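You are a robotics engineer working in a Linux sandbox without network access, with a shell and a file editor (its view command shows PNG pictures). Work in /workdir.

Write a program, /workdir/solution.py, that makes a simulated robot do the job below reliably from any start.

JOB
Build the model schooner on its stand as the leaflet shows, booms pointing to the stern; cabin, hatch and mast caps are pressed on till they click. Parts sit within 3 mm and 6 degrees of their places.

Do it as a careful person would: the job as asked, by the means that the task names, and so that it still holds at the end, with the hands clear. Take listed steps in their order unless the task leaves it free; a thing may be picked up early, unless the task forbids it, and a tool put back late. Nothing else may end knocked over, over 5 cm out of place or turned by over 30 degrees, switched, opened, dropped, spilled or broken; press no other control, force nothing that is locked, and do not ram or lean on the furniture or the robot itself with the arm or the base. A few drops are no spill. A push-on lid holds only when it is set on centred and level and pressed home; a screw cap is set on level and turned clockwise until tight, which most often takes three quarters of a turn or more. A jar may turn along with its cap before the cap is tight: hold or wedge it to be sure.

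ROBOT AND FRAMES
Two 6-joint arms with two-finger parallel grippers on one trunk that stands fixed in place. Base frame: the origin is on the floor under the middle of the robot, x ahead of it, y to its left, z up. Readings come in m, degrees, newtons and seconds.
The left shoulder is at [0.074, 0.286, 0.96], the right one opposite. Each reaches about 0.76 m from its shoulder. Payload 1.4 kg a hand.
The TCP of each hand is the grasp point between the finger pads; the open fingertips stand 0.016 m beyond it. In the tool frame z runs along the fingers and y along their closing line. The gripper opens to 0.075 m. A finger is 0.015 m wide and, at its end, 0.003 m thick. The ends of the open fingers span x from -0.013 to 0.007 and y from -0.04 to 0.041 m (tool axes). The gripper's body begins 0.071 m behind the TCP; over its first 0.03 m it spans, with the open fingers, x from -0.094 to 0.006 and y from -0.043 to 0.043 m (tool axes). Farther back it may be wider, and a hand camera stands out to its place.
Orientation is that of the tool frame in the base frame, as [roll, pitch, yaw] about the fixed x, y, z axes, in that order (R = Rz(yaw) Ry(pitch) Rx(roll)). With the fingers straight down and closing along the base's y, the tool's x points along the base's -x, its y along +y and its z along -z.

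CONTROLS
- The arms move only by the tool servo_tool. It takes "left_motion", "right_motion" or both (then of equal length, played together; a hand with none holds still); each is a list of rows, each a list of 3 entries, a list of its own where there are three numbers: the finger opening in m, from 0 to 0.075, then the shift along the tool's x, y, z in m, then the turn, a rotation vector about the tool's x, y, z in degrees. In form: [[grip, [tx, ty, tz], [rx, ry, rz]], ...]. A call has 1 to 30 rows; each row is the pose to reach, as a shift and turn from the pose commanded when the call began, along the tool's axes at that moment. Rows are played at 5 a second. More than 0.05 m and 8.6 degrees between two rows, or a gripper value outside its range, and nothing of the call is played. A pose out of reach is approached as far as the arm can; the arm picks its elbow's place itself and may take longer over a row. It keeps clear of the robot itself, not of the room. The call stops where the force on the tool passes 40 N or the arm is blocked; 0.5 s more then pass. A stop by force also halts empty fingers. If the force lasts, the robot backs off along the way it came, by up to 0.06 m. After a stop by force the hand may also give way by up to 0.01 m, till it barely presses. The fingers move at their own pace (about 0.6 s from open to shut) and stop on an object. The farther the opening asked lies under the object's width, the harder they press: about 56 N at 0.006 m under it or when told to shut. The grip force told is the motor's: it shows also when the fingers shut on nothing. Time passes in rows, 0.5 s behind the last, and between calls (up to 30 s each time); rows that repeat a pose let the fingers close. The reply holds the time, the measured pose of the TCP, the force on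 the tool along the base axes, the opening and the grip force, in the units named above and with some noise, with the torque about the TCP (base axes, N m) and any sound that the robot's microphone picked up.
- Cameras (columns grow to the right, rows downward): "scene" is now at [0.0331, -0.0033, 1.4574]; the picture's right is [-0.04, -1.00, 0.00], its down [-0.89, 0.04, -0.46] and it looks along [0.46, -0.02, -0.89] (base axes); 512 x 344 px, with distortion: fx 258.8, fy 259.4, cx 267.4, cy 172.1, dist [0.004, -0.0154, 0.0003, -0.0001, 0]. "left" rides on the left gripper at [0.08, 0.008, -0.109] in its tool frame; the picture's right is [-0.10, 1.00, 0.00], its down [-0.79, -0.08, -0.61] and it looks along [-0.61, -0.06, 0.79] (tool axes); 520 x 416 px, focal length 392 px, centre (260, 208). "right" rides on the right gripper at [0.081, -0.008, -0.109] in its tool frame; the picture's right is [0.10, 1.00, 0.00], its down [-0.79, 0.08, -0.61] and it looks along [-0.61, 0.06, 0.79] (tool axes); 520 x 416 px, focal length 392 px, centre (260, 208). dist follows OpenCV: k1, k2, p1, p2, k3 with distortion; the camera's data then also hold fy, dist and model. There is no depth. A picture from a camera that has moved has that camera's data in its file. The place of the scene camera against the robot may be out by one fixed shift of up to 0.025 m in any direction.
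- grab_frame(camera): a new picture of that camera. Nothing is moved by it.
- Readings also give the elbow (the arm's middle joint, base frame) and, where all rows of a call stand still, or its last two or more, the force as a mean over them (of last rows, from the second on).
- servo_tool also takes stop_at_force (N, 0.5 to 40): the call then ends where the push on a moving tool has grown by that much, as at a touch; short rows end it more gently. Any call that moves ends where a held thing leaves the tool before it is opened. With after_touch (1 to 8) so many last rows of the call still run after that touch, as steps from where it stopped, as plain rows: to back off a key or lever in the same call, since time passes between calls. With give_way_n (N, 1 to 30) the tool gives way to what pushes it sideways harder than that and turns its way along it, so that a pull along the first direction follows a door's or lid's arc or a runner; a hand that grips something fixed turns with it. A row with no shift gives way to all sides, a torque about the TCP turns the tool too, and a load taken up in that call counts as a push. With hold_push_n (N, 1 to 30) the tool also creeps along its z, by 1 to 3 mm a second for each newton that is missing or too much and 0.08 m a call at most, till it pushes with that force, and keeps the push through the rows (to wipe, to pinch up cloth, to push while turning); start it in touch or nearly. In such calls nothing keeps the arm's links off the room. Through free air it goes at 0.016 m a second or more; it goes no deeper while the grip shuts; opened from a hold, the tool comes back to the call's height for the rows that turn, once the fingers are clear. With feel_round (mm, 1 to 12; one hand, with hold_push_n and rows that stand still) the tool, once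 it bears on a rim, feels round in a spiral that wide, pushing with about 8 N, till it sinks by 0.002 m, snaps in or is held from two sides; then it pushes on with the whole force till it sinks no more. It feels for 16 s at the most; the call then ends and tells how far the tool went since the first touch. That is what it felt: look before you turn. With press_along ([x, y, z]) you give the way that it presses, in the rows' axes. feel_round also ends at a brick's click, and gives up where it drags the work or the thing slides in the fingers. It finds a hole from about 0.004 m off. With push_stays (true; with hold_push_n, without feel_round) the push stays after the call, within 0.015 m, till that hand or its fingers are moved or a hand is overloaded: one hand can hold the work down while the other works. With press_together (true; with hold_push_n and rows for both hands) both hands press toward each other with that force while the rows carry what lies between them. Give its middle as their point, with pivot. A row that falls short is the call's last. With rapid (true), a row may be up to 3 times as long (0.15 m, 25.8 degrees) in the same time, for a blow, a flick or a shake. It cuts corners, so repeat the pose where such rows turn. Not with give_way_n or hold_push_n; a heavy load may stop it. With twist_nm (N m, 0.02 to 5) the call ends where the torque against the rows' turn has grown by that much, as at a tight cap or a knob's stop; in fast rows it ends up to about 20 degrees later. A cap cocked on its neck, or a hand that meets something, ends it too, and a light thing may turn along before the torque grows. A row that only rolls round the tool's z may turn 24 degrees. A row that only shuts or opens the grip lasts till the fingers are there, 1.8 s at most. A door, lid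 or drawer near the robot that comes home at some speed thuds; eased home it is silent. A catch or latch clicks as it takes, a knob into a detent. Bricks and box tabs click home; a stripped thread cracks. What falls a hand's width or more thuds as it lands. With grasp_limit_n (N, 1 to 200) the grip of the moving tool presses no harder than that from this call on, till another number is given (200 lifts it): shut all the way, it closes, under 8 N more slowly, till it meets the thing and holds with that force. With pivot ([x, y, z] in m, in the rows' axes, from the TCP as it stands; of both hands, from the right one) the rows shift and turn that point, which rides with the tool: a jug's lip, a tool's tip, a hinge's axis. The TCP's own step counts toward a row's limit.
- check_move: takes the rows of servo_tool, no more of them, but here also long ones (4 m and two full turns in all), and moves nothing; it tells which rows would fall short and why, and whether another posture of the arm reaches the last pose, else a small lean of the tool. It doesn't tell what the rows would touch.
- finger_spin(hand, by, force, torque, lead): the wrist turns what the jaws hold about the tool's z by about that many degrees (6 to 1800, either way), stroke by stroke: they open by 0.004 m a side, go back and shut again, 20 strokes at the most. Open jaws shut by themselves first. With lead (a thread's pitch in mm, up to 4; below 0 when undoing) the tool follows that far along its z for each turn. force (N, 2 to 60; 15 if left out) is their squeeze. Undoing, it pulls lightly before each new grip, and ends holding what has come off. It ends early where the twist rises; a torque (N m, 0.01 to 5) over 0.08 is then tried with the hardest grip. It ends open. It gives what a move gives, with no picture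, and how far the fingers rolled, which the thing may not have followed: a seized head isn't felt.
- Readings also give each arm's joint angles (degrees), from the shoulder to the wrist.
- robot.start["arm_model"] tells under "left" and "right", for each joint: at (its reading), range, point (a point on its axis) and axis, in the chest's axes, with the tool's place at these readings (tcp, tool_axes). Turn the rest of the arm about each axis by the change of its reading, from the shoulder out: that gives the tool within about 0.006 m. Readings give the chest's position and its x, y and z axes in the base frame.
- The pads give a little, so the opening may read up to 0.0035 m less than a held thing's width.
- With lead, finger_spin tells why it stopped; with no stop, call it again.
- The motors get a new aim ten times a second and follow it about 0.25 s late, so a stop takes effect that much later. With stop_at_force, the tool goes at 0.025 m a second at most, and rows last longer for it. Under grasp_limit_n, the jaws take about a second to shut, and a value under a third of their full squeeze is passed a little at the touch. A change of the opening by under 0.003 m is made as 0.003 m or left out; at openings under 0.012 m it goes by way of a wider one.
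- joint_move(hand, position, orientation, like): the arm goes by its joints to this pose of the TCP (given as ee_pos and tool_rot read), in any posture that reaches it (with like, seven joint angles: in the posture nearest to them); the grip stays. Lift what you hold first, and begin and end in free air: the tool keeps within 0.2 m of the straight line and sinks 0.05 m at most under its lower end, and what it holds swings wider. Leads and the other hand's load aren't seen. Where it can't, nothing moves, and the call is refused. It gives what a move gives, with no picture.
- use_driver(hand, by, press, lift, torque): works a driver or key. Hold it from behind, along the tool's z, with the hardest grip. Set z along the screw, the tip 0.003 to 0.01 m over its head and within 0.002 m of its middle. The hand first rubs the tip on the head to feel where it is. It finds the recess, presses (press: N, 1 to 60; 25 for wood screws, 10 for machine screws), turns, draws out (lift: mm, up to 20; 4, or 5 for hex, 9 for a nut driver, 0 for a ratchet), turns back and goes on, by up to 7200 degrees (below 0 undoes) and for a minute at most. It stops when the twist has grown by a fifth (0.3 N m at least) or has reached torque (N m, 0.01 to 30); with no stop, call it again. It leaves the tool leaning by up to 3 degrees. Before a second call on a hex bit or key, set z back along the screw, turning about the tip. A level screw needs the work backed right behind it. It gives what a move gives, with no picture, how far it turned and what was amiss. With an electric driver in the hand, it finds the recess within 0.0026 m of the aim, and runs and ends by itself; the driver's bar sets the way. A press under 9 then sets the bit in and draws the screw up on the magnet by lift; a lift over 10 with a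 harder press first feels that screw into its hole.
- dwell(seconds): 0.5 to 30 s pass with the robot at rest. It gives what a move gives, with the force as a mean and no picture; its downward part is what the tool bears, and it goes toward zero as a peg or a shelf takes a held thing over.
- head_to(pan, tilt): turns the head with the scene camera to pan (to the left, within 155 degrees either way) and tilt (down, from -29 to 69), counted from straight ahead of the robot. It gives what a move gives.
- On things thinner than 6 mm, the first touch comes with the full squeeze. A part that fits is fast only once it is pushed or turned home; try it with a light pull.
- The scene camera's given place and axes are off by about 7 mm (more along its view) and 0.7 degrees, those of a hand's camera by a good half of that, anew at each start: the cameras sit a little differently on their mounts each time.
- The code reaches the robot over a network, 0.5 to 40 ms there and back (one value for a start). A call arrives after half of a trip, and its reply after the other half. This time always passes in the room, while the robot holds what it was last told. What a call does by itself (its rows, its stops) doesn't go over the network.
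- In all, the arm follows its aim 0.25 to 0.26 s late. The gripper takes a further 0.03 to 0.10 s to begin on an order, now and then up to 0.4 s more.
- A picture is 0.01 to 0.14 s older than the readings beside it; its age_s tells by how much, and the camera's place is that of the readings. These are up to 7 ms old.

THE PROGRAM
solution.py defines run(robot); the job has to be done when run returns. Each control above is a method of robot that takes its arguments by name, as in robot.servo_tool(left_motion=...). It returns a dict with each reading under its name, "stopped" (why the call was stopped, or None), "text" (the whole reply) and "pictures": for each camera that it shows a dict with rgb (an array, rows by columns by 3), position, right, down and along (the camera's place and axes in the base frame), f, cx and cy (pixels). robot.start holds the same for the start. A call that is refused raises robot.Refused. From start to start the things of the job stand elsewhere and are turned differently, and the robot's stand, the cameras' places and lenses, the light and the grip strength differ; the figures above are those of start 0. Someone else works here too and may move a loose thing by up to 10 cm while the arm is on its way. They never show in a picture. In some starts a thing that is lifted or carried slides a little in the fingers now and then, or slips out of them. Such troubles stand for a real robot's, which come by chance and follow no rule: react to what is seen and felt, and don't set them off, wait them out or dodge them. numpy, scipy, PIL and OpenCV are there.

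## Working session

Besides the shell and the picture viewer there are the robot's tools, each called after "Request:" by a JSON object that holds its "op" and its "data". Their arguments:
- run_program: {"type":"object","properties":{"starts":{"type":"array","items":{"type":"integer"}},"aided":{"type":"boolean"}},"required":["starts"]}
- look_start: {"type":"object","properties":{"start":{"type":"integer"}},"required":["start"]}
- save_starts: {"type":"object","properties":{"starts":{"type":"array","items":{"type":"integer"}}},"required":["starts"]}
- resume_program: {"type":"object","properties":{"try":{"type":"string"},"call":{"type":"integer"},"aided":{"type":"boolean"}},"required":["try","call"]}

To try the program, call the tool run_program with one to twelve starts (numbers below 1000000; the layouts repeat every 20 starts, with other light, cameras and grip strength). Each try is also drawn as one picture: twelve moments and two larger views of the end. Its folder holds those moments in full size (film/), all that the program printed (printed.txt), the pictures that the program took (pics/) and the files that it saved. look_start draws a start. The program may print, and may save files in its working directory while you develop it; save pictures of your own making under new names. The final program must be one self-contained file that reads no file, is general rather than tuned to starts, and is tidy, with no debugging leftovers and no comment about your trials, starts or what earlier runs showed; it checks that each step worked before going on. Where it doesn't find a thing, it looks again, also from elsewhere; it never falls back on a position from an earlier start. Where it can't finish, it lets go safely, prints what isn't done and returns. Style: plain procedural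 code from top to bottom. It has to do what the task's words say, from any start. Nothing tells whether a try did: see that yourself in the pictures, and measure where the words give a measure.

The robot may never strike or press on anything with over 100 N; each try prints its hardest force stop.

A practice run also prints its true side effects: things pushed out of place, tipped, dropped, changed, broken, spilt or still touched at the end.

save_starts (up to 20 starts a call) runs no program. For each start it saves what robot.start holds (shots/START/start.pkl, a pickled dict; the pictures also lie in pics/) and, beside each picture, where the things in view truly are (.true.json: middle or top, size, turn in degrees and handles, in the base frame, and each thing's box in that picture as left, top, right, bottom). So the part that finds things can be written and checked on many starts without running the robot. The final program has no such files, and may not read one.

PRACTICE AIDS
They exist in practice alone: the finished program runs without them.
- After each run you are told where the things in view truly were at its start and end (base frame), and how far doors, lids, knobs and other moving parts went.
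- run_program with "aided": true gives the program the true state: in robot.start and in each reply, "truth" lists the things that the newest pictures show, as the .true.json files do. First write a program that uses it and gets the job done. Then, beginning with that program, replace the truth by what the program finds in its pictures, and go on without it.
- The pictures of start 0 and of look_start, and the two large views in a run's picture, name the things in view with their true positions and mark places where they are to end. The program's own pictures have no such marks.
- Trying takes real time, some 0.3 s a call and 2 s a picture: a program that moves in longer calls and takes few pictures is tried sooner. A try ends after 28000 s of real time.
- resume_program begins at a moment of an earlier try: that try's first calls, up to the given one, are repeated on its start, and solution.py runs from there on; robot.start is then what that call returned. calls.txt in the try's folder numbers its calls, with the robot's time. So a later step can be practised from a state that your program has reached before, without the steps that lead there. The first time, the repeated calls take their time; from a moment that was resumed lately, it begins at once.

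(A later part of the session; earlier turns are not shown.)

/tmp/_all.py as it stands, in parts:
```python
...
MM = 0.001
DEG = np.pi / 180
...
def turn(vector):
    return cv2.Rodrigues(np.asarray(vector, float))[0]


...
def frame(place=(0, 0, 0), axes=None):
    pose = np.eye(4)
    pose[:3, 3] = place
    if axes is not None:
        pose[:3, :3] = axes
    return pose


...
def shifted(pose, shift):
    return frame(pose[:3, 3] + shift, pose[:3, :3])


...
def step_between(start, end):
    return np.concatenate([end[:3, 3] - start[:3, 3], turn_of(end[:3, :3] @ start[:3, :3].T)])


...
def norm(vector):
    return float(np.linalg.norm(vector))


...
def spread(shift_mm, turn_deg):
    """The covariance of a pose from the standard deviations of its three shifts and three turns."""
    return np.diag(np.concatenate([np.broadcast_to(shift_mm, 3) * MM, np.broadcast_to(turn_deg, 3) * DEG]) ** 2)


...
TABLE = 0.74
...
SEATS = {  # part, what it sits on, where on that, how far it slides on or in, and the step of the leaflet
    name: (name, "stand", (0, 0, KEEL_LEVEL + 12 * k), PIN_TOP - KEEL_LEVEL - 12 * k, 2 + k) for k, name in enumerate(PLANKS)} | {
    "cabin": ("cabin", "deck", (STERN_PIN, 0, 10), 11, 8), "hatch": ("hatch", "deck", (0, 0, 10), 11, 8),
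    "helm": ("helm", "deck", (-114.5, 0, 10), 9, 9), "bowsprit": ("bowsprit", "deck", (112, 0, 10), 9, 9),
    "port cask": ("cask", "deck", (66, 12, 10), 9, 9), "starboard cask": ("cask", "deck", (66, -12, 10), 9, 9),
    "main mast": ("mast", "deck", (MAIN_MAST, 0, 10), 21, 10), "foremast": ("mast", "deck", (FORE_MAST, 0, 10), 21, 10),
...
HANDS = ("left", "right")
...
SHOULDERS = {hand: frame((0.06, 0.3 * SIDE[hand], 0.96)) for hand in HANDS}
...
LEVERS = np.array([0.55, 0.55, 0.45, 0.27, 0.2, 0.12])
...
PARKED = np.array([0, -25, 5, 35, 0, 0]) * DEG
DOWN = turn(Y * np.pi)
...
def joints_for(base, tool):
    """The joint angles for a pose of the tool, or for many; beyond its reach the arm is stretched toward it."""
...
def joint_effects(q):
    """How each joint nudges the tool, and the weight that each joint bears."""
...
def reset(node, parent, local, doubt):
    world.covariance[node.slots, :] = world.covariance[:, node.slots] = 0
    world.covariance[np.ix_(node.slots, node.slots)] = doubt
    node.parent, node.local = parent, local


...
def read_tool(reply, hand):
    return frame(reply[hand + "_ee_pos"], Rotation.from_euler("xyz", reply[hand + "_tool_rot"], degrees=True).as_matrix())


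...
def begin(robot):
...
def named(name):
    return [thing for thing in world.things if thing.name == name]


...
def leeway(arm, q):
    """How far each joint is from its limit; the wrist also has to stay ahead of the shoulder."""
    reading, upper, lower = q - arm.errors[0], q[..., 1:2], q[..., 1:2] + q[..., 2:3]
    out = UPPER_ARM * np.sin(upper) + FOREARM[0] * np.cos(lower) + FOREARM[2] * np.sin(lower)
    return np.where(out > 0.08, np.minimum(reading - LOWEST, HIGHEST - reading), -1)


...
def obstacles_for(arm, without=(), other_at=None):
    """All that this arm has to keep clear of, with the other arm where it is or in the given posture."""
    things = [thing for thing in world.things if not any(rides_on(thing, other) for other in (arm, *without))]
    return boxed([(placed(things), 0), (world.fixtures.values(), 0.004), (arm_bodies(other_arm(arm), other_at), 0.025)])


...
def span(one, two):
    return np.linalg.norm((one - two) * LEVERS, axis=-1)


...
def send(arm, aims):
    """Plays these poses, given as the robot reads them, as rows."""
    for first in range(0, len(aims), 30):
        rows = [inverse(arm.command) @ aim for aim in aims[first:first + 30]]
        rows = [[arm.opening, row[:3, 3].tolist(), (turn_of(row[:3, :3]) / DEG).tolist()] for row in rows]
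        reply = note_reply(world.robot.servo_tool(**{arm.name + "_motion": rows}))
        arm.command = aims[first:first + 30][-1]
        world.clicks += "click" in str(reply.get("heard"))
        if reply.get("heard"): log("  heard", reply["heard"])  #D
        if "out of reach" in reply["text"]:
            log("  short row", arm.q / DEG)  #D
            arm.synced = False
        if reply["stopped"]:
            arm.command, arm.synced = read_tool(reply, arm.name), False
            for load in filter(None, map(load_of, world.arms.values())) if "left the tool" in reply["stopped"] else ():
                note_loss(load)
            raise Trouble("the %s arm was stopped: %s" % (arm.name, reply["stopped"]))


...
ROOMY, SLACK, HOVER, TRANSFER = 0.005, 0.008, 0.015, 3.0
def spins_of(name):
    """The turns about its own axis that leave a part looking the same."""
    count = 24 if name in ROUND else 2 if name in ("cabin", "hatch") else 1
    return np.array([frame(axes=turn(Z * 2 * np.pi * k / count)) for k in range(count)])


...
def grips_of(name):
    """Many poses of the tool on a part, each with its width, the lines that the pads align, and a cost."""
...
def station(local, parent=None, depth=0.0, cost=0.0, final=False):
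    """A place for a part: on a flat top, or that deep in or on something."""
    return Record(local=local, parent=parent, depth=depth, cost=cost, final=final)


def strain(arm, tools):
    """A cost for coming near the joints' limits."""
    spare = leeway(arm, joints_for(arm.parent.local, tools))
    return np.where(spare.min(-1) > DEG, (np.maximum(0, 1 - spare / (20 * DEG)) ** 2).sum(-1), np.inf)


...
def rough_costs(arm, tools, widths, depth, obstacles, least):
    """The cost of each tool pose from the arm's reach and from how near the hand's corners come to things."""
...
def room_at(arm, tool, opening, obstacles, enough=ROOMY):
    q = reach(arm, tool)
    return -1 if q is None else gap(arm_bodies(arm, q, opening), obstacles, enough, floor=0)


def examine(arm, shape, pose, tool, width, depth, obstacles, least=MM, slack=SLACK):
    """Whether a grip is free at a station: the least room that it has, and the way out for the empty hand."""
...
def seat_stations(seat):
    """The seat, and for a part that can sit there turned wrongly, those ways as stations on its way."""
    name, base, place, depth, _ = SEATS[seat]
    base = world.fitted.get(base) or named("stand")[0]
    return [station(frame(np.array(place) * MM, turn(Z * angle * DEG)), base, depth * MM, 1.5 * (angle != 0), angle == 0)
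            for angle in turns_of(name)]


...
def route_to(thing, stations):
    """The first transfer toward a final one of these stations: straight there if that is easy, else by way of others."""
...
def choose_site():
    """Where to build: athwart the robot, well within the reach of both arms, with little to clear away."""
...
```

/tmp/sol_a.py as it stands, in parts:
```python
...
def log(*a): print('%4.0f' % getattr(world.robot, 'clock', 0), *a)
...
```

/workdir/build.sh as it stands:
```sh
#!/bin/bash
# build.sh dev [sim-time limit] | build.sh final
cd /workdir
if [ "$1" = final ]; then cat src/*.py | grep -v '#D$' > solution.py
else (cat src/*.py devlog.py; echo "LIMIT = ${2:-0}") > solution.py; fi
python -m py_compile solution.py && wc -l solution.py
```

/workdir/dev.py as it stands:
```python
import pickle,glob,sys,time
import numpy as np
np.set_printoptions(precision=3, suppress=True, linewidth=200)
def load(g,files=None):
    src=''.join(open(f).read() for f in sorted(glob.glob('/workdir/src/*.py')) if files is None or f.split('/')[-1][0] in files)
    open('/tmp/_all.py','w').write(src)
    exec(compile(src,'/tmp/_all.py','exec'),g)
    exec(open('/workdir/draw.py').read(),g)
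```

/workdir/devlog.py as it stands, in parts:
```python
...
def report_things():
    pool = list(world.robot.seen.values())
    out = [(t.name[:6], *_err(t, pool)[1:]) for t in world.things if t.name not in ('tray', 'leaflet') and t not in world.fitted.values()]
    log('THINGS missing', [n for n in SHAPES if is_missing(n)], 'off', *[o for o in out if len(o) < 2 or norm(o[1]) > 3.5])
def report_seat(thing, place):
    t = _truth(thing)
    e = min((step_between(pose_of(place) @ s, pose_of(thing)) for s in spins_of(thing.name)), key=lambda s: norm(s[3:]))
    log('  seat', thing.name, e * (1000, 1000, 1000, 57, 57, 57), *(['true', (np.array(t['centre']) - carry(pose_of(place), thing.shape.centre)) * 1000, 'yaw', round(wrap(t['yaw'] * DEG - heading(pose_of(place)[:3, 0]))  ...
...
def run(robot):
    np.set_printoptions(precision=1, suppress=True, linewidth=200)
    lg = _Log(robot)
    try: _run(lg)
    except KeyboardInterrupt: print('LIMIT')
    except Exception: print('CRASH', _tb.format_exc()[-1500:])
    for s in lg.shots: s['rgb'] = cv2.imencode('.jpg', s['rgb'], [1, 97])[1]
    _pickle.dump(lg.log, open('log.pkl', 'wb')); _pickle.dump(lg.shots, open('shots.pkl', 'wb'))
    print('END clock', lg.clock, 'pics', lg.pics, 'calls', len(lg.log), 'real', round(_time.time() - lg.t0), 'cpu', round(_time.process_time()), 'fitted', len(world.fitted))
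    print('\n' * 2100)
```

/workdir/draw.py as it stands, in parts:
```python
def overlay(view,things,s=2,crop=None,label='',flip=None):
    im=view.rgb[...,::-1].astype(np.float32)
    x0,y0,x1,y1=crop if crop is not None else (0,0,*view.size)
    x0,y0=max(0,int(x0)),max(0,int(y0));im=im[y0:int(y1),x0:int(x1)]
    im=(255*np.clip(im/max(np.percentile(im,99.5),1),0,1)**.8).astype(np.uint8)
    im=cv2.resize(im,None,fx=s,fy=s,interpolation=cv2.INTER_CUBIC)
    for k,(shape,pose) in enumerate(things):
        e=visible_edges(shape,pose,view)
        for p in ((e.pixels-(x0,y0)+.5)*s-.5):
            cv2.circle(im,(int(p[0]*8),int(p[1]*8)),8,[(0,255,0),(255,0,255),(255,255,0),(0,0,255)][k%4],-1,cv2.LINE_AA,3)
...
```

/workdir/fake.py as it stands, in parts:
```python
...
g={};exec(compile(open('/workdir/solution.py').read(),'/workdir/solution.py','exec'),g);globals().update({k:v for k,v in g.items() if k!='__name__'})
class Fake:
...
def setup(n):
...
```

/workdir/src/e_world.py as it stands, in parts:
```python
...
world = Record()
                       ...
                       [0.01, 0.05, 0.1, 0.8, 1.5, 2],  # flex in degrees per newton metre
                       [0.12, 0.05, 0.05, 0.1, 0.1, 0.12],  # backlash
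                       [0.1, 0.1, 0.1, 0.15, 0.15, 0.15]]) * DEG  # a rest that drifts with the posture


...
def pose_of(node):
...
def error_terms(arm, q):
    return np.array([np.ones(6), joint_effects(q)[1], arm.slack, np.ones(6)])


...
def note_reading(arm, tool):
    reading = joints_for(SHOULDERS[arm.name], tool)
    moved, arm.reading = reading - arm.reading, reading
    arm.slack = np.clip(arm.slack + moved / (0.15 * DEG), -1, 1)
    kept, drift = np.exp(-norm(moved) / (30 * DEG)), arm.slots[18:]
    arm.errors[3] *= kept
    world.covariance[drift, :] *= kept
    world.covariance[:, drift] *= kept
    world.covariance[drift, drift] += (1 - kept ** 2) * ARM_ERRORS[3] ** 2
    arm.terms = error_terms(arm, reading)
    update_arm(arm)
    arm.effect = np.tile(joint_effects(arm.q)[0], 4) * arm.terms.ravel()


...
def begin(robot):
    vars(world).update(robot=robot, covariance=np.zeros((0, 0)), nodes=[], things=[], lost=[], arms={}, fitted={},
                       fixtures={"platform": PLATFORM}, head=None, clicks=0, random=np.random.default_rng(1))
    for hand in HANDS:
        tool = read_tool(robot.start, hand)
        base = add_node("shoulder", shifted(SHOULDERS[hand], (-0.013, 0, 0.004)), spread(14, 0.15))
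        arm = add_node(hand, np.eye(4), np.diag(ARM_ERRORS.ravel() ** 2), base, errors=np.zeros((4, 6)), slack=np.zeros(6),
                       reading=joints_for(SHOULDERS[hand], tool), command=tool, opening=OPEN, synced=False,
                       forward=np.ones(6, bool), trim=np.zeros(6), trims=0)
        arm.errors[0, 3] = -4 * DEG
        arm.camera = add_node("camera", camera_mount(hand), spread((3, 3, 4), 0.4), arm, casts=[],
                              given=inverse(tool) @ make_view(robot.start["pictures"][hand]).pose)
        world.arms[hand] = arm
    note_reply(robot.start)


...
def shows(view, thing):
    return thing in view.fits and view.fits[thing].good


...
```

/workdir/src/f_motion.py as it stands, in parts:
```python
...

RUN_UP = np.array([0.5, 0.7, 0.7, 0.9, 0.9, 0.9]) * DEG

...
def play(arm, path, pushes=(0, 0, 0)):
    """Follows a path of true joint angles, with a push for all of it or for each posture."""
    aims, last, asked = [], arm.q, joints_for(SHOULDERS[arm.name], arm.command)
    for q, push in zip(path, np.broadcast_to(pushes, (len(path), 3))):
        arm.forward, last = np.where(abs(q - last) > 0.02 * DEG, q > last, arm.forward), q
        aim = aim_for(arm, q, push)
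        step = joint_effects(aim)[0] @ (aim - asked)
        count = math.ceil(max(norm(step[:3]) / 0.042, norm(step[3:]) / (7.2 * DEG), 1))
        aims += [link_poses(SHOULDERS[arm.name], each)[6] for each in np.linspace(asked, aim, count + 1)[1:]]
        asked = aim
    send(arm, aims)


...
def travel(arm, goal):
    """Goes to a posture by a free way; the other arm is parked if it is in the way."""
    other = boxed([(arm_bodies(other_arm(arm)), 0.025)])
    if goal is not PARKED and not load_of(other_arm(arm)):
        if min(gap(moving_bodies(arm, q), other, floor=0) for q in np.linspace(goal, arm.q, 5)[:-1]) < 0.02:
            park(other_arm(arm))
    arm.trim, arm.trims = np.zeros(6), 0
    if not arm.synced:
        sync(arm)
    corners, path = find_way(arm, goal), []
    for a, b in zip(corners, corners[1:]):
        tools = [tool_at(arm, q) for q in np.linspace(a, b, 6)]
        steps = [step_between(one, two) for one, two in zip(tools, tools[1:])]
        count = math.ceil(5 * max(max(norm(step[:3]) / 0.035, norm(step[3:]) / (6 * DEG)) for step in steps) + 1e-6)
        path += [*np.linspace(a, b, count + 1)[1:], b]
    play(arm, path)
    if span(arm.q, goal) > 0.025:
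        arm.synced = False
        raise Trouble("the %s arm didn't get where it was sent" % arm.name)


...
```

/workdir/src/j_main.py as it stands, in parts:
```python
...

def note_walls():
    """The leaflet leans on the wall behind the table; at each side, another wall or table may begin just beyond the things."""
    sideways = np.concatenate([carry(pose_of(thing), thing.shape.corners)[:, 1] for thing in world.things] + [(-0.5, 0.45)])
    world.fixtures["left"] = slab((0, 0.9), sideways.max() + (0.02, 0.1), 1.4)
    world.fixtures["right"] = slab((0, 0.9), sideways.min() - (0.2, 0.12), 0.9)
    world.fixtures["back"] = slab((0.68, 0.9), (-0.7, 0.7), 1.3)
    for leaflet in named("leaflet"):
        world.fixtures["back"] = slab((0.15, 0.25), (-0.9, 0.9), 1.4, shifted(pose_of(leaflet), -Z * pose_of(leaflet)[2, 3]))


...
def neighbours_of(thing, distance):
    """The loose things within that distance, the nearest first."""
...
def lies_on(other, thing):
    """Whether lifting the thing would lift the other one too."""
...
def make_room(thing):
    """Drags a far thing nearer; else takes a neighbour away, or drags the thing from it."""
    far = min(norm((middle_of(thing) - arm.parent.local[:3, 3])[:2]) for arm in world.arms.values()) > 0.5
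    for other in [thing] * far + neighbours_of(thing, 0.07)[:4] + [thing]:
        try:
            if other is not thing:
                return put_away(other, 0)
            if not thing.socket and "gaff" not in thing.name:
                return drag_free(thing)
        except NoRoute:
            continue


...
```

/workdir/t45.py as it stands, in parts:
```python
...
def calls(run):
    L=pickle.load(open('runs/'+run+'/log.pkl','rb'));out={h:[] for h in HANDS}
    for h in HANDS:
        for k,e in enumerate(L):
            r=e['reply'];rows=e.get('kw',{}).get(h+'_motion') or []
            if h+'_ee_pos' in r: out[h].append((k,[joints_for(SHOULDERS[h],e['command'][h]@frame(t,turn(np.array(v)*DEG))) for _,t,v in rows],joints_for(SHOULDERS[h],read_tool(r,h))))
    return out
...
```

View /workdir/v/a.png

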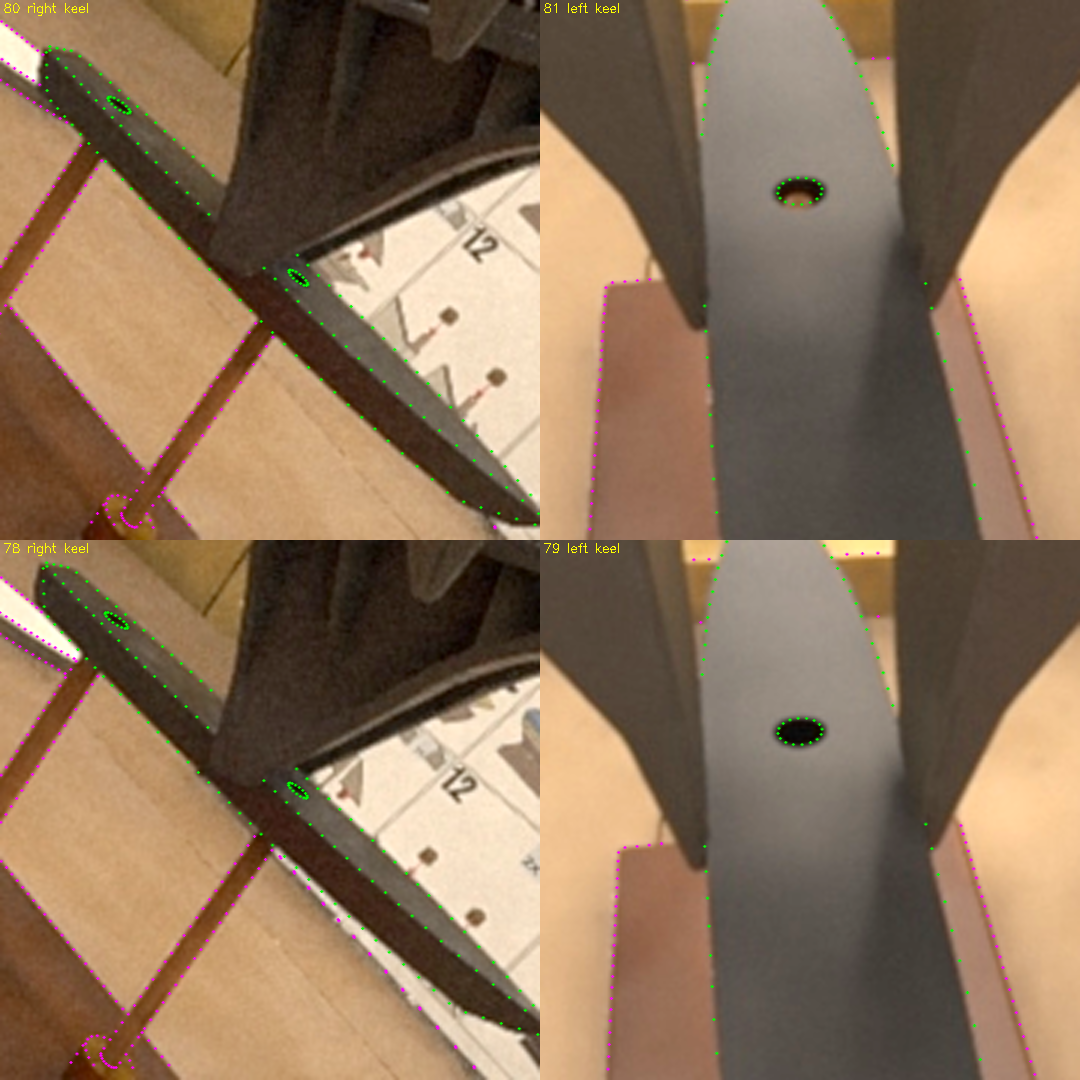

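```bash
cd /workdir; grep -v '^$' runs/014_start115/printed.txt | grep -B6 -A3 "didn't get" | cut -c1-150; python - <<'E'
import dev;dev.load(globals());from dev import *
import glob
# lag against elbow angle over all logged calls
rows=[]
for d in sorted(glob.glob('runs/01[1-4]_*')):
    try: L=pickle.load(open(d+'/log.pkl','rb'))
    except Exception: continue
    for k,e in enumerate(L[1:-1],1):
        for h in HANDS:
            m=e.get('kw',{}).get(h+'_motion')
            if m and 'command' in e:
                c=e['command'][h]@frame(m[-1][1],turn(np.array(m[-1][2])*DEG));T=read_tool(e['reply'],h);a=joints_for(SHOULDERS[h],c);q=joints_for(SHOULDERS[h],T)
                rows.append((d[5:],k,h,len(m),a/DEG,(a-q)/DEG,step_between(T,c)[:3]*1000,'out of reach' in e['reply']['text'],span(joints_for(SHOULDERS[h],e['command'][h]@frame(m[-min(3,len(m))][1],turn(np.array(m[-min(3,len(m))][2])*DEG))),a)))
np.set_printoptions(precision=1)
print(len(rows))
for r in sorted(rows,key=lambda r:-abs(r[5]).max())[:22]: print(*r[:8],round(r[8],3))
E
```

```text
 111   #20 survey n6
 124   #21 survey n3
 162   inspect deck [294.6 403.4 740. ] #22 #23 deck 0.74/1.08/152 deck 0.37/0.71/52
 203   inspect large gaff [ 493.2 -255.   763.4] #24 #25 large gaff 0.67/0.93/90 large gaff 0.33/0.50/14
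 217   inspect cabin [ 259.1 -131.2  740.1] #26 #27 cabin 0.58/0.93/67 cabin 0.58/0.92/66
 227   inspect hatch [ 347.2 -334.3  763.6] #28 #29 hatch 0.30/0.47/7 hatch 0.30/0.47/5
Trouble: the right arm didn't get where it was sent
 239 TROUBLE
 247   mount left 0.64
 252   mount right 0.56
881
011_start106 147 left 12 [ -9.8  57.3 -16.5  32.5  -0.7  97.1] [ 0.2 -3.   1.9  9.7  0.1 -0.4] [-37.8   9.    2. ] False 0.044
011_start106 125 left 12 [ -3.4  58.7 -18.1  23.1   5.7 -68.7] [ 0.2 -1.3  1.5  8.5 -0.1  0.4] [-36.5   3.9 -12.4] False 0.045
011_start106 136 left 12 [ -5.7  58.2 -19.   23.4 -14.1  49. ] [ 0.1 -2.4  1.6  7.3 -0.6 -0.1] [-29.8   2.2   1. ] False 0.045
011_start106 127 left 2 [ -4.1  53.  -16.   17.2   6.3 -69.7] [-0.1 -3.1  0.8 -6.1  0.8 -0.1] [27.5 -0.9 37.1] False 0.0
011_start106 148 left 5 [ -9.8  53.9 -16.3  26.5  -0.5  97.1] [-0.  -3.2  0.3 -6.   0.3 -0.5] [30.9 -4.9 38.3] False 0.015
011_start106 126 left 5 [ -4.1  53.  -16.   17.2   6.3 -69.7] [-0.2 -3.4  0.8 -5.5  0.3 -0.3] [26.2 -2.9 39.6] False 0.017
011_start102 57 left 7 [-26.1  43.3  -0.2  22.  -33.1  51.9] [-0.8  1.6  1.1 -4.2 -2.2 -0.5] [ -2.2 -13.3 -11.2] False 0.003
011_start106 149 left 2 [ -9.8  53.9 -16.3  26.5  -0.5  97.1] [ 0.  -3.1  1.3 -3.7  0.2 -0.7] [15.4 -1.9 28.3] False 0.0
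014_start115 65 right 23 [ 24.6  67.8 -55.4  62.9 -23.9  42.2] [-0.5 -1.1  3.7 -2.2 -0.3 -0.1] [-0.6 -6.2 -6.5] False 0.059
011_start106 137 left 5 [ -5.   53.7 -15.5  18.8 -14.3  50. ] [ 0.2 -2.3  0.  -3.5  0.3  0.1] [21.2  1.1 27.5] False 0.017
011_start106 53 right 26 [ 16.7  52.  -38.6  50.8  12.8 -25.3] [-0.2  1.9 -2.8  1.6  0.5 -0.4] [ 2.7 -0.  -4. ] False 0.064
014_start112 135 left 4 [-17.3  56.8 -33.4  39.8 -14.9  24. ] [-0.3 -2.6 -0.2 -1.5 -0.2 -0.1] [11.5 -6.9 26.6] False 0.003
014_start113 151 right 2 [ 53.6  53.1   6.8  28.8 -37.1 -95. ] [-0.3  1.3  0.8 -2.5  0.4  0. ] [ -0.6  -2.6 -12.4] False 0.0
011_start109 61 left 5 [-32.6  43.3   1.6  19.  -27.1  40.7] [-0.4  1.2  0.6 -2.5 -1.1 -0.3] [-2.2 -7.  -9. ] False 0.004
011_start102 144 right 8 [ 28.9  63.2 -55.5  79.   18.4 111. ] [-0.2 -2.   2.5 -1.9 -0.1 -0. ] [ 2.2 -0.6  6.4] False 0.003
014_start114 215 left 11 [-34.8  37.7  -8.6  48.1 -15.6  50.1] [ 0.1  0.6  2.  -2.3 -0.5 -0.3] [ -2.2   0.7 -13.1] False 0.002
014_start112 134 left 5 [-17.3  57.6 -33.6  40.9 -14.7  23.7] [-0.3 -2.3 -0.8 -0.8 -0.3 -0.2] [11.5 -7.1 26.5] False 0.005
014_start113 85 right 30 [ 18.6  62.7 -58.7  65.4 -32.5 -83.3] [ 0.3 -0.7  2.3 -1.4 -0.3 -0.5] [-0.7  1.8 -3.9] False 0.026
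011_start106 138 left 2 [ -5.   53.7 -15.5  18.8 -14.3  50. ] [ 0.2 -2.2  0.4 -1.8 -0.1 -0. ] [11.5  1.  21.9] False 0.0
014_start114 97 left 3 [-19.5  57.7 -37.9  55.7   5.7 -43.8] [ 0.1 -2.2 -0.6 -0.  -0.1  0.2] [ 8.2 -2.1 22.2] False 0.004
014_start114 96 left 5 [-19.2  58.4 -37.5  55.8   5.1 -43.8] [ 0.2 -2.2 -1.   0.4 -0.2  0.2] [ 9.2 -1.4 23.7] False 0.005
014_start115 157 left 4 [-21.7  55.8 -32.2  37.1 -12.9  32.3] [-0.1 -2.1 -0.5 -1.4 -0.4  0. ] [11.1 -6.7 24.8] False 0.003
```

```bash
cd /workdir; cat fake.py; python - <<'E'
import re
def sub(f,a,b,n=1):
    s=open(f).read();assert s.count(a)>=1,(f,a);open(f,'w').write(s.replace(a,b) if n==0 else s.replace(a,b,n))
e='src/e_world.py'
sub(e,"""                       [0.12, 0.05, 0.05, 0.1, 0.1, 0.12],  # backlash
                       [0.1, 0.1, 0.1, 0.15, 0.15, 0.15]]) * DEG  # a rest that drifts with the posture
""","""                       [0.03, 0.03, 0.02, 0.03, 0.03, 0.03],  # backlash
                       [0.08, 0.08, 0.08, 0.14, 0.14, 0.14]]) * DEG  # a rest that drifts with the posture
USUAL_ERRORS = np.array([[0, 0, 0, 0, 0, 0], [0, 0.03, 0.03, 0.5, 0.9, 0.6], [-0.148, -0.055, -0.02, 0, -0.04, -0.035], [0] * 6]) * DEG
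""")
sub(e,"joint_effects(q)[1], arm.slack, np.ones(6)])","joint_effects(q)[1], np.where(arm.forward, 1, -1), np.ones(6)])")
sub(e,"""    moved, arm.reading = reading - arm.reading, reading
    arm.slack = np.clip(arm.slack + moved / (0.15 * DEG), -1, 1)
    kept, drift = np.exp(-norm(moved) / (30 * DEG)), arm.slots[18:]
""","""    moved, arm.reading = norm(reading - arm.reading), reading
    kept, drift = np.exp(-moved / (30 * DEG)) * (0.95 if moved > 0.3 * DEG else 1), arm.slots[18:]
""")
sub(e,"errors=np.zeros((4, 6)), slack=np.zeros(6),","errors=USUAL_ERRORS.copy(),")
sub(e,"        arm.errors[0, 3] = -4 * DEG\n","")
sub(e,"    return thing in view.fits and view.fits[thing].good","    return thing in view.fits and bool(view.fits[thing].good)")
f='src/f_motion.py'
sub(f,"RUN_UP = np.array([0.5, 0.7, 0.7, 0.9, 0.9, 0.9]) * DEG","RUN_UP = np.array([0.35, 0.6, 0.6, 0.8, 0.9, 0.8]) * DEG")
sub(f,"""        arm.forward, last = np.where(abs(q - last) > 0.02 * DEG, q > last, arm.forward), q
""","""        back = np.where(arm.forward, last - q, q - last) * LEVERS
        arm.forward, last = arm.forward ^ (back > 0.45 * MM), np.where((back < 0) | (back > 0.45 * MM), q, last)
""")
sub(f,"""    play(arm, path)
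    if span(arm.q, goal) > 0.025:
""","""    play(arm, path)
    if span(arm.q, goal) > 0.012:
        play(arm, [goal] * 3)
    if span(arm.q, goal) > 0.03:
""")
sub('src/j_main.py',"for other in [thing] * far + neighbours_of(thing, 0.07)[:4] + [thing]:","others = [other for other in neighbours_of(thing, 0.07) if not lies_on(thing, other)]\n    for other in [thing] * far + others[:4] + [thing]:")
sub('devlog.py',"    print('\\n' * 2100)","    print('.' * 2000)")
sub('devlog.py',"def report_seat(","""def dump_world(name):
    _pickle.dump(dict(things=[(t.name, pose_of(t), t.socket and (t.socket.local, t.socket.depth)) for t in world.things], fixtures={k: (s.corners, p) for k, (s, p) in world.fixtures.items()},
        arms={h: (a.parent.local, a.errors, a.camera.local) for h, a in world.arms.items()}, truth=list(getattr(world.robot, 'seen', {}).values())), open(name, 'wb'))
def report_seat(""")
sub('src/j_main.py',"    note_walls()\n    report_things()  #D\n","    note_walls()\n    report_things(); dump_world('world.pkl')  #D\n")
E
python - <<'E'
import dev;dev.load(globals());from dev import *
print(joint_effects(np.array([0,20,10,60,0,0])*DEG)[1], joint_effects(PARKED)[1],joint_effects(np.array([0,40,0,30,30,50])*DEG)[1])
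E
```

```text
"""fake.py layout.. : kinematic dry run of the whole job with the true layout"""
import sys,pickle,time,os,numpy as np
from scipy.spatial.transform import Rotation
g={};exec(compile(open('/workdir/solution.py').read(),'/workdir/solution.py','exec'),g);globals().update({k:v for k,v in g.items() if k!='__name__'})
class Fake:
    class Refused(Exception):pass
    def __init__(s,n):
        s.start=pickle.load(open(f'/workdir/shots/{n}/start.pkl','rb'));s.T={h:read_tool(s.start,h) for h in HANDS};s.w={h:.075 for h in HANDS};s.t=0;s.hold=0
        s.m={h:inverse(s.T[h])@make_view(s.start['pictures'][h]).pose for h in HANDS}
    def reply(s):
        s.t+=.5;r=dict(stopped=None,text='',clock=s.t,left_force=0,right_force=0)
        for h in HANDS: r.update({h+'_ee_pos':s.T[h][:3,3],h+'_tool_rot':Rotation.from_matrix(s.T[h][:3,:3]).as_euler('xyz',degrees=True),h+'_width':s.w[h]})
        return r
    def servo_tool(s,**k):
        for h in HANDS:
            if h+'_motion' in k:
                last=np.eye(4)
                for w,t,r in k[h+'_motion']:
                    T=frame(t,turn(np.radians(r)));d=step_between(last,T);last=T;s.t+=.2
                    assert norm(d[:3])<.05 and norm(d[3:])<np.radians(8.6),d
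                s.T[h]=s.T[h]@T;s.w[h]=max(w,s.hold-.001)
        return s.reply()
    def joint_move(s,hand,position,orientation): s.T[hand]=frame(position,Rotation.from_euler('xyz',orientation,degrees=True).as_matrix());return s.reply()
    def head_to(s,**k):return s.reply()
def true_pose(t):
    k=TRUE[t['name']];sh=SHAPES[k];R=turn(Z*t['yaw']*DEG);ti=t['tilt']
    if ti>3: R=R@(turn(Y*ti*DEG) if k in('cask',) or k=='bowsprit' and ti<20 else turn(-Y*ti*DEG) if k=='helm' else turn(X*ti*DEG))
    P=frame(t['centre']-R@sh.centre,R)
    if k=='bowsprit' and ti<20: P=shifted(P,Z*(TABLE-carry(P,sh.corners)[:,2].min()))
    if k in PLANKS or k=='stand': P[2,3]=TABLE
    return P
def setup(n):
    T=pickle.load(open('/workdir/v/layouts.pkl','rb'))[n]
    m=sorted([t for t in T if t['name']=='model mast'],key=lambda t:-t['centre'][1])[0]
    add_thing('tray',frame([*m['centre'][:2],TRAY_TOP],turn(Z*(m['yaw']+90)*DEG)),spread(1,1));stock_tray()
    for t in T:
        if TRUE[t['name']] not in('mast','jib','small gaff'):
            th=add_thing(TRUE[t['name']],true_pose(t),spread(1,1))
            if th.name=='large gaff': th.socket=next((p for p in tray_stations(th.name) if norm(step_between(pose_of(p),pose_of(th))[:3])<.005),None)
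    far=max(carry(p,s.corners)[:,0].max() for s,p in placed(world.things))
    add_thing('leaflet',frame((max(.68,far-.1),0,TABLE)),spread(1,1));note_walls()
    for k in SMALL+BIG:
        while is_missing(k):
            g['world'].table=np.array([[1.,0,-.6]]);world.site=frame((.42,0,TABLE),turn(-Z*1.6));th=add_thing(k,np.eye(4),spread(1,1));th.local=free_stations(th,1)[0].local;print('made up',k)
    for a in world.arms.values(): park(a)
def fake_look(arm,*slips):
    world.robot.pics+=1
    for t in world.things: t.misses=0
    return Record(pose=pose_of(arm.camera),camera=arm.camera,fits={t:Record(good=True,score=1) for t in world.things})
def fake_grasp(thing,plan): world.robot._robot.hold=plan.width;return grasp(thing,plan)
def fake_press(arm,clicks): world.clicks+=1
def fake_let_go(thing,socket):
    if socket: arm=thing.parent;glide(arm,tool_for(thing,socket,0))
    let_go(thing,socket)
def quiet(*a):
    if VERB or not str(a[0]).startswith('  ') and a[0]!='FITTED': log(*a)
VERB=os.environ.get('V')
g.update(look=fake_look,say=lambda *a:0,report_seat=lambda *a:0,grasp=fake_grasp,press=fake_press,let_go=fake_let_go,log=quiet,aim_for=lambda arm,q,push:np.clip(q-arm.errors[0],LOWEST,HIGHEST),search=lambda *a:0,note_trim=lambda *a:0)
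if __name__=='__main__':
    os.chdir('/tmp')
    for n in map(int,sys.argv[1:]):
        print('=== layout',n);g['look_round']=lambda:setup(n);g['print']=lambda *a:(print(*a,flush=True) if str(a[0]).strip() else 0);run(Fake(n))
[ 0.     8.032  5.033 -0.094  0.     0.   ] [0.    2.383 6.088 1.649 0.    0.   ] [ 0.    10.922  5.287  0.496 -0.335 -0.053]
```

```bash
cd /workdir; sed -i 's/USUAL_ERRORS = np.array(\[\[0, 0, 0, 0, 0, 0\]/USUAL_ERRORS = np.array([[0, 0, 0, -1, 0, 0]/' src/e_world.py; sed -i 's/np.clip(q-arm.errors\[0\],LOWEST,HIGHEST)/np.clip(q-(arm.errors*error_terms(arm,q)).sum(0),LOWEST,HIGHEST)/; s/if str(a\[0\]).strip() else 0/if str(a[0]).strip(".") else 0/' fake.py; ./build.sh dev 0; export OMP_NUM_THREADS=1 OPENBLAS_NUM_THREADS=1; (timeout 560 python fake.py 2 > v/f2.txt 2>&1 &); timeout 560 python fake.py 12 > v/f12.txt 2>&1; sleep 5; cut -c1-130 v/f2.txt v/f12.txt
```

```text
2694 solution.py
=== layout 2
made up hatch
made up cap
made up cap
   8 site [490.7  24.9] -82 5.4
   8 cask right legs 1 value 5.2 width 13.7 tilt 51 to [ 335.7 -264.1  771.5]
  35 stand left legs 1 value 3.2 width 5.5 tilt 43 to [490.7  24.9 740. ]
  63 keel left legs 1 value 3.8 width 25.9 tilt 21 to [490.7  24.9 767. ]
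  98 red plank right legs 1 value 5.1 width 42.7 tilt 21 to [490.7  24.9 779. ]
 144 white plank left legs 1 value 6.0 width 51.1 tilt 44 to [490.7  24.9 791. ]
 184 yellow plank left legs 1 value 4.3 width 56.3 tilt 24 to [490.7  24.9 803. ]
 221 blue plank left legs 1 value 4.1 width 57.9 tilt 24 to [490.7  24.9 815. ]
 259 deck left legs 1 value 4.9 width 58.9 tilt 24 to [490.7  24.9 827. ]
 296 cabin right legs 1 value 5.2 width 33.5 tilt 49 to [480.9  96.2 837. ]
 339 hatch right legs 1 value 5.2 width 27.5 tilt 23 to [490.7  24.9 837. ]
Trouble: there is no way to move the helm
 400 TROUBLE
Trouble: there is no way to move the helm
 428 TROUBLE
 436 helm right legs 3 value 14.5 width 10.8 tilt 0 to [ 357.6 -148.2  748.4]
 464 helm right legs 2 value 9.8 width 10.8 tilt 8 to [475.1 138.3 837. ]
 499 helm left legs 1 value 4.0 width 14.0 tilt 10 to [475.1 138.3 837. ]
 534 bowsprit left legs 1 value 6.8 width 10.1 tilt 41 to [506.  -86.1 837. ]
 567 cask right legs 1 value 4.6 width 13.7 tilt 12 to [511.6 -38.9 837. ]
 605 cask right legs 1 value 4.0 width 13.7 tilt 15 to [487.8 -42.2 837. ]
 643 mast right legs 1 value 3.2 width 7.5 tilt 34 to [485.8  60.5 837. ]
 683 mast right legs 1 value 3.2 width 7.5 tilt 29 to [496.2 -14.8 837. ]
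 721 large gaff right legs 1 value 3.5 width 13.7 tilt 31 to [331.4  66.3 740. ]
Trouble: there is no way to move the jib
 757 TROUBLE
 757 small gaff right legs 1 value 3.0 width 13.7 tilt 8 to [ 356.6 -333.3  764. ]
Trouble: there is no way to move the jib
 788 TROUBLE
Trouble: there is no way to move the jib
 788 TROUBLE
=== layout 12
made up hatch
made up cap
made up cap
made up white plank
   8 site [460.2  37.5] -85 5.5
   8 helm right legs 1 value 4.2 width 10.8 tilt 0 to [ 439.8 -397.8  772.4]
  33 bowsprit right legs 1 value 3.8 width 10.1 tilt 1 to [ 319.6 -107.7  749.1]
  62 stand left legs 1 value 3.1 width 5.5 tilt 28 to [460.2  37.5 740. ]
  90 keel left legs 1 value 3.7 width 25.9 tilt 19 to [460.2  37.5 767. ]
 125 cask right legs 1 value 5.0 width 13.7 tilt 39 to [ 351.8 -305.   771.5]
 159 red plank left legs 1 value 3.8 width 42.7 tilt 19 to [460.2  37.5 779. ]
 200 white plank right legs 1 value 4.7 width 52.7 tilt 33 to [460.2  37.5 791. ]
 242 yellow plank left legs 1 value 3.8 width 56.3 tilt 14 to [460.2  37.5 803. ]
 287 blue plank left legs 1 value 3.8 width 57.9 tilt 14 to [460.2  37.5 815. ]
 323 deck left legs 1 value 4.2 width 58.9 tilt 14 to [460.2  37.5 827. ]
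 365 cabin right legs 1 value 6.8 width 37.8 tilt 0 to [453.5 109.1 837. ]
 404 hatch right legs 1 value 5.0 width 27.5 tilt 22 to [460.2  37.5 837. ]
 444 helm right legs 2 value 9.8 width 10.8 tilt 23 to [449.5 151.5 837. ]
 487 helm left legs 1 value 3.9 width 14.0 tilt 10 to [449.5 151.5 837. ]
 522 bowsprit right legs 1 value 4.7 width 10.1 tilt 20 to [470.7 -74.  837. ]
 554 cask right legs 1 value 4.6 width 13.7 tilt 12 to [478.3 -27.1 837. ]
 600 cask right legs 1 value 3.5 width 13.7 tilt 18 to [454.4 -29.4 837. ]
 640 mast right legs 1 value 3.2 width 7.5 tilt 32 to [456.8  73.3 837. ]
 679 mast right legs 1 value 3.1 width 7.5 tilt 21 to [463.9  -2.4 837. ]
 725 large gaff right legs 1 value 3.0 width 13.7 tilt 1 to [ 254.9 -195.6  740. ]
Trouble: there is no way to move the jib
 754 TROUBLE
 754 small gaff right legs 1 value 3.0 width 13.7 tilt 17 to [ 324.3 -334.3  764. ]
Trouble: there is no way to move the jib
 780 TROUBLE
Trouble: there is no way to move the jib
 780 TROUBLE
Trouble: there is no way to move the jib
 780 TROUBLE
Trouble: there is no way to move the jib
 780 TROUBLE
Trouble: there is no way to move the jib
 780 TROUBLE
Trouble: there is no way to move the jib
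 780 TROUBLE
Trouble: there is no way to move the jib
 780 TROUBLE
Trouble: there is no way to move the jib
 780 TROUBLE
Trouble: there is no way to move the jib
 780 TROUBLE
Giving up: a step has failed again and again
Not done: jib, small gaff, large gaff, main cap, fore cap
END clock 783.8000000000322 pics 193 calls 339 real 91 cpu 87 fitted 14
```

```bash
cd /workdir; cat > pd.py <<'E'
"""planner diagnosis: pd.py layout seat [x y yaw]"""
import sys;from fake import *
import fake
np.set_printoptions(precision=2,suppress=True,linewidth=200)
def state(n,upto,site=(.46,.03,-88)):
    lg=g['_Log'](Fake(n));begin(lg);setup(n);choose_site();world.site=frame((*site[:2],TABLE),turn(Z*site[2]*DEG));named('stand')[0].local=world.site
    for seat in SEATS:
        if seat==upto: break
        p=seat_stations(seat)[0];t=next(t for t in named(SEATS[seat][0]) if t not in world.fitted.values());reset(t,p.parent,p.local,spread(1,1));t.socket=p;world.fitted[seat]=t
def diag(thing,places,top=6):
    grips=grips_of(thing.name);print(thing.name,len(grips.poses),'grips')
    for arm in world.arms.values():
        ob=obstacles_for(arm,[thing],PARKED);cs=[]
        for p in places:
            P=pose_of(p);c=np.array([rough_costs(arm,P@s@grips.poses,grips.widths,p.depth,ob,MM) for s in spins_of(thing.name)]);cs.append(c)
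            print(' ',arm.name,P[:3,3],'reach',np.isfinite(strain(arm,P@grips.poses)).sum(),'rough',np.isfinite(c.min(0)).sum())
        tot=sum(c.min(0) for c in cs)+grips.costs;print('  both',np.isfinite(tot).sum())
        for k in np.argsort(tot)[:top]:
            if np.isfinite(tot[k]):
                out=[]
                for p,c in zip(places,cs):
                    P=pose_of(p)@spins_of(thing.name)[c[:,k].argmin()];T=P@grips.poses[k];e=examine(arm,thing.shape,P,T,grips.widths[k],p.depth,ob)
                    out.append((round(room_at(arm,T,grips.widths[k]+SLACK,ob)*1000,1),round(room_at(arm,shifted(T,Z*(p.depth+HOVER)),grips.widths[k],ob)*1000,1),e and round(e.room*1000,1)))
                print('   ',round(tot[k],1),'w',grips.widths[k]*1000,'at',grips.poses[k][:3,3]*1000,'z',grips.poses[k][:3,2],*[tuple(map(lambda v:None if v is None else float(v),o)) for o in out])
def here(t): return station(pose_of(t),depth=t.socket.depth if t.socket else 0)
if __name__=='__main__':
    n,seat=int(sys.argv[1]),sys.argv[2];state(n,seat,*([tuple(map(float,sys.argv[3:6]))] if len(sys.argv)>3 else []))
    t=next(t for t in named(SEATS[seat][0]) if t not in world.fitted.values());diag(t,[here(t),seat_stations(seat)[0]])
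    p=route_to(t,seat_stations(seat));print(p and (p.arm.name,p.value,len(p.way)))
E
python pd.py 12 jib
```

```text
made up hatch
made up cap
made up cap
made up white plank
   8 site [460.16  37.48] -85 5.5
jib 6459 grips
  left [ 0.58 -0.38  0.76] reach 0 rough 0
  left [ 0.46 -0.06  0.84] reach 484 rough 120
  both 0
  right [ 0.58 -0.38  0.76] reach 23 rough 0
  right [ 0.46 -0.06  0.84] reach 1286 rough 1035
  both 0
None
```

```bash
cd /workdir; cat > t46.py <<'E'
from pd import *
state(12,'jib')
t=named('jib')[0];G=grips_of('jib');arm=world.arms['right'];P=pose_of(t);print(P[:3,:3])
fam=np.abs(G.poses[:,:3,1]).argmax(1)+3*(G.widths<.005)
for f in set(fam):
    m=fam==f;z=G.poses[m][:,:3,2];T=P@G.poses[m];s=strain(arm,T)
    print(f,m.sum(),'tilt hist',np.histogram(np.degrees(np.arccos(-z[:,2])),np.arange(0,181,15))[0],'reach',np.isfinite(s).sum())
    q=joints_for(arm.parent.local,T);l=leeway(arm,q);print('   limit hits',(l<0).sum(0))
for x in (.5,.55,.58,.62,.66,.7):
    print(x,[int(np.isfinite(strain(arm,frame((x,-.38,.78),turn(-Y*a*DEG)@DOWN)))) for a in range(0,91,10)],[int(np.isfinite(strain(arm,frame((x,-.38,.78),turn(-Y*a*DEG)@turn(Z*np.pi/2)@DOWN)))) for a in range(0,91,10)],[int(np.isfinite(strain(arm,frame((x,-.38,.78),turn(-Y*a*DEG)@turn(Z*np.pi)@DOWN)))) for a in range(0,91,10)])
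print(joints_for(arm.parent.local,frame((.58,-.38,.78),turn(-Y*40*DEG)@DOWN))/DEG)
E
python t46.py
```

```text
made up hatch
made up cap
made up cap
made up white plank
   8 site [460.16  37.48] -85 5.5
[[ 0.02  1.    0.  ]
 [-1.    0.02  0.  ]
 [ 0.    0.    1.  ]]
0 1585 tilt hist [ 10  35  69  88 119 139 165 155 191 204 198 212] reach 23
   limit hits [   0  846 1083 1400    0  779]
1 2653 tilt hist [ 51  87 187 198 241 277 274 281 252 260 270 275] reach 0
   limit hits [   0 1501 2653 2544    0  652]
4 2221 tilt hist [269 264 249 240 243 252 238 167 105  91  56  47] reach 0
   limit hits [   0  510 2221 2221    0  553]
0.5 [1, 1, 1, 1, 1, 1, 1, 1, 0, 0] [1, 1, 1, 1, 1, 1, 1, 0, 0, 0] [0, 0, 0, 0, 0, 0, 0, 0, 0, 0]
0.55 [0, 1, 1, 1, 1, 1, 1, 1, 1, 0] [1, 1, 1, 1, 1, 1, 1, 1, 0, 0] [0, 0, 0, 0, 0, 0, 0, 0, 0, 0]
0.58 [0, 0, 1, 1, 1, 1, 1, 1, 1, 0] [0, 1, 1, 1, 1, 1, 1, 1, 0, 0] [0, 0, 0, 0, 0, 0, 0, 0, 0, 0]
0.62 [0, 0, 0, 1, 1, 1, 1, 1, 1, 0] [0, 0, 1, 1, 1, 1, 1, 1, 1, 0] [0, 0, 0, 0, 0, 0, 0, 0, 0, 0]
0.66 [0, 0, 0, 0, 1, 1, 1, 1, 1, 1] [0, 0, 0, 1, 1, 1, 1, 1, 1, 1] [0, 0, 0, 0, 0, 0, 0, 0, 0, 0]
0.7 [0, 0, 0, 0, 0, 1, 1, 1, 1, 1] [0, 0, 0, 0, 1, 1, 1, 1, 1, 1] [0, 0, 0, 0, 0, 0, 0, 0, 0, 0]
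[-9.87 47.81  2.01  0.59  6.33 -7.59]
```

```bash
cd /workdir; python - <<'E'
import pickle,numpy as np
L=pickle.load(open('v/layouts.pkl','rb'))
for n in range(20):
    T=L[n];f=lambda k:' '.join('(%.3f %.3f %d)'%(*t['centre'][:2],t['yaw']) for t in T if t['name']==k)
    print(n,'jib',f('jib sail'),'sg',f('small gaff sail'),'lg',f('large gaff sail'),'mast',f('model mast'),'white',f('white hull plank'))
s=pickle.load(open('shots/0/start.pkl','rb'));print([(j['range']) for j in s['arm_model']['right']['joints']] if 'joints' in s['arm_model']['right'] else s['arm_model']['right'])
print([t for t in L[0] if t['name'] in('jib sail','mast cap','model helm')])
E
```

```text
0 jib (0.555 -0.411 -84) sg (0.490 -0.414 -84) lg (0.456 -0.308 -85) mast (0.540 -0.276 -84) (0.546 -0.331 -84) white (0.637 0.304 -163)
1 jib (0.550 -0.496 -92) sg (0.486 -0.491 -92) lg (0.464 -0.384 -116) mast (0.555 -0.361 -92) (0.553 -0.416 -92) white (0.660 0.260 -107)
2 jib (0.555 -0.416 -94) sg (0.491 -0.408 -94) lg (0.530 -0.324 -95) mast (0.564 -0.281 -94) (0.561 -0.336 -94) white (0.743 0.316 -23)
3 jib (0.567 -0.240 -83) sg (0.502 -0.244 -83) lg (0.519 -0.142 -76) mast (0.551 -0.105 -83) (0.557 -0.160 -83) white (0.600 0.337 -80)
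4 jib (0.613 -0.426 -89) sg (0.548 -0.424 -89) lg (0.530 -0.318 -84) mast (0.611 -0.290 -89) (0.612 -0.345 -89) white (0.632 0.312 108)
5 jib (0.547 -0.435 -93) sg (0.483 -0.429 -93) lg (0.519 -0.368 -95) mast (0.554 -0.300 -93) (0.551 -0.355 -93) white (0.649 0.315 -72)
6 jib (0.527 -0.392 -96) sg (0.463 -0.382 -96) lg (0.474 -0.278 -96) mast (0.541 -0.257 -96) (0.535 -0.312 -96) white (0.673 0.235 81)
7 jib (0.490 -0.387 -88) sg (0.425 -0.386 -88) lg (0.310 -0.276 -87) mast (0.485 -0.252 -88) (0.487 -0.307 -88) white (0.665 0.353 140)
8 jib (0.502 -0.263 -89) sg (0.437 -0.261 -89) lg (0.436 -0.156 -89) mast (0.500 -0.128 -89) (0.501 -0.183 -89) white (0.566 0.298 -86)
9 jib (0.588 -0.383 -84) sg (0.523 -0.386 -84) lg (0.480 -0.298 -86) mast (0.574 -0.248 -84) (0.579 -0.302 -84) white (0.596 0.435 114)
10 jib (0.514 -0.468 -94) sg (0.449 -0.461 -94) lg (0.480 -0.349 -93) mast (0.523 -0.333 -94) (0.519 -0.388 -94) white (0.620 0.297 100)
11 jib (0.564 -0.156 -85) sg (0.499 -0.158 -85) lg (0.514 -0.050 -88) mast (0.551 -0.021 -85) (0.556 -0.075 -85) white (0.682 0.550 1)
12 jib (0.579 -0.393 -89) sg (0.515 -0.390 -89) lg (0.537 -0.286 -100) mast (0.578 -0.257 -89) (0.579 -0.312 -89) white 
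13 jib (0.641 -0.412 -85) sg (0.576 -0.414 -85) lg (0.519 -0.330 -98) mast (0.630 -0.277 -85) (0.634 -0.332 -85) white 
14 jib (0.491 -0.362 -93) sg (0.427 -0.355 -93) lg (0.450 -0.250 -72) mast (0.498 -0.226 -93) white (0.614 0.344 -68)
15 jib (0.538 -0.315 -91) sg (0.473 -0.311 -91) lg (0.501 -0.203 -95) mast (0.540 -0.179 -91) (0.539 -0.234 -91) white (0.634 0.382 -94)
16 jib  sg (0.492 -0.336 -89) lg (0.514 -0.235 -95) mast (0.555 -0.203 -89) (0.556 -0.258 -89) white (0.619 0.390 -132)
17 jib  sg (0.532 -0.379 -88) lg (0.506 -0.276 -89) mast (0.591 -0.244 -88) (0.593 -0.299 -88) white 
18 jib (0.539 -0.449 -94) sg (0.475 -0.440 -94) lg (0.467 -0.332 -129) mast (0.545 -0.368 -94) white (0.699 0.238 -125)
19 jib (0.509 -0.392 -93) sg (0.444 -0.385 -93) lg (0.482 -0.287 -93) mast (0.515 -0.256 -93) white (0.663 0.341 163)
{'at': [-46.16, 3.14, 0.0, 96.08, 80.34, 90.33, -45.9], 'range': [[-148.0, 173.0], [-88.0, 118.0], [0.0, 0.0], [2.0, 175.0], [-88.0, 88.0], [2.0, 178.0], [-118.0, 118.0]], 'point': [[0.06, -0.3, -0.0409], [0.0739, -0.3144, 0.0], [0.0739, -0.3144, 0.0], [0.0839, -0.3248, 0.2636], [0.2581, -0.5062, 0.2836], [0.2858, -0.5351, 0.2099], [0.2585, -0.5069, 0.1743]], 'axis': [[0.0, 0.0, 1.0], [0.7212, 0.6927, 0.0], [0.0, 0.0, 0.0], [0.7212, 0.6927, 0.0], [0.7212, 0.6927, 0.0], [-0.6927, 0.7212, -0.0076], [0.0011, -0.0095, -1.0]], 'slides': [False, False, False, False, False, False, False], 'tcp': [0.2146, -0.508, 0.0432], 'tool_axes': [[-1.0, 0.0044, -0.0011], [0.0044, 0.9999, -0.0095], [0.0011, -0.0095, -1.0]]}
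[{'name': 'model helm', 'centre': [0.562, -0.001, 0.747], 'size': [0.014, 0.02, 0.031], 'yaw': -89.0, 'tilt': 90, 'foot_top_z': [0.74, 0.754]}, {'name': 'jib sail', 'centre': [0.555, -0.411, 0.815], 'size': [0.089, 0.011, 0.121], 'yaw': -84.0, 'tilt': 0, 'foot_top_z': [0.755, 0.876], 'box': [383, 98, 409, 123]}]
```

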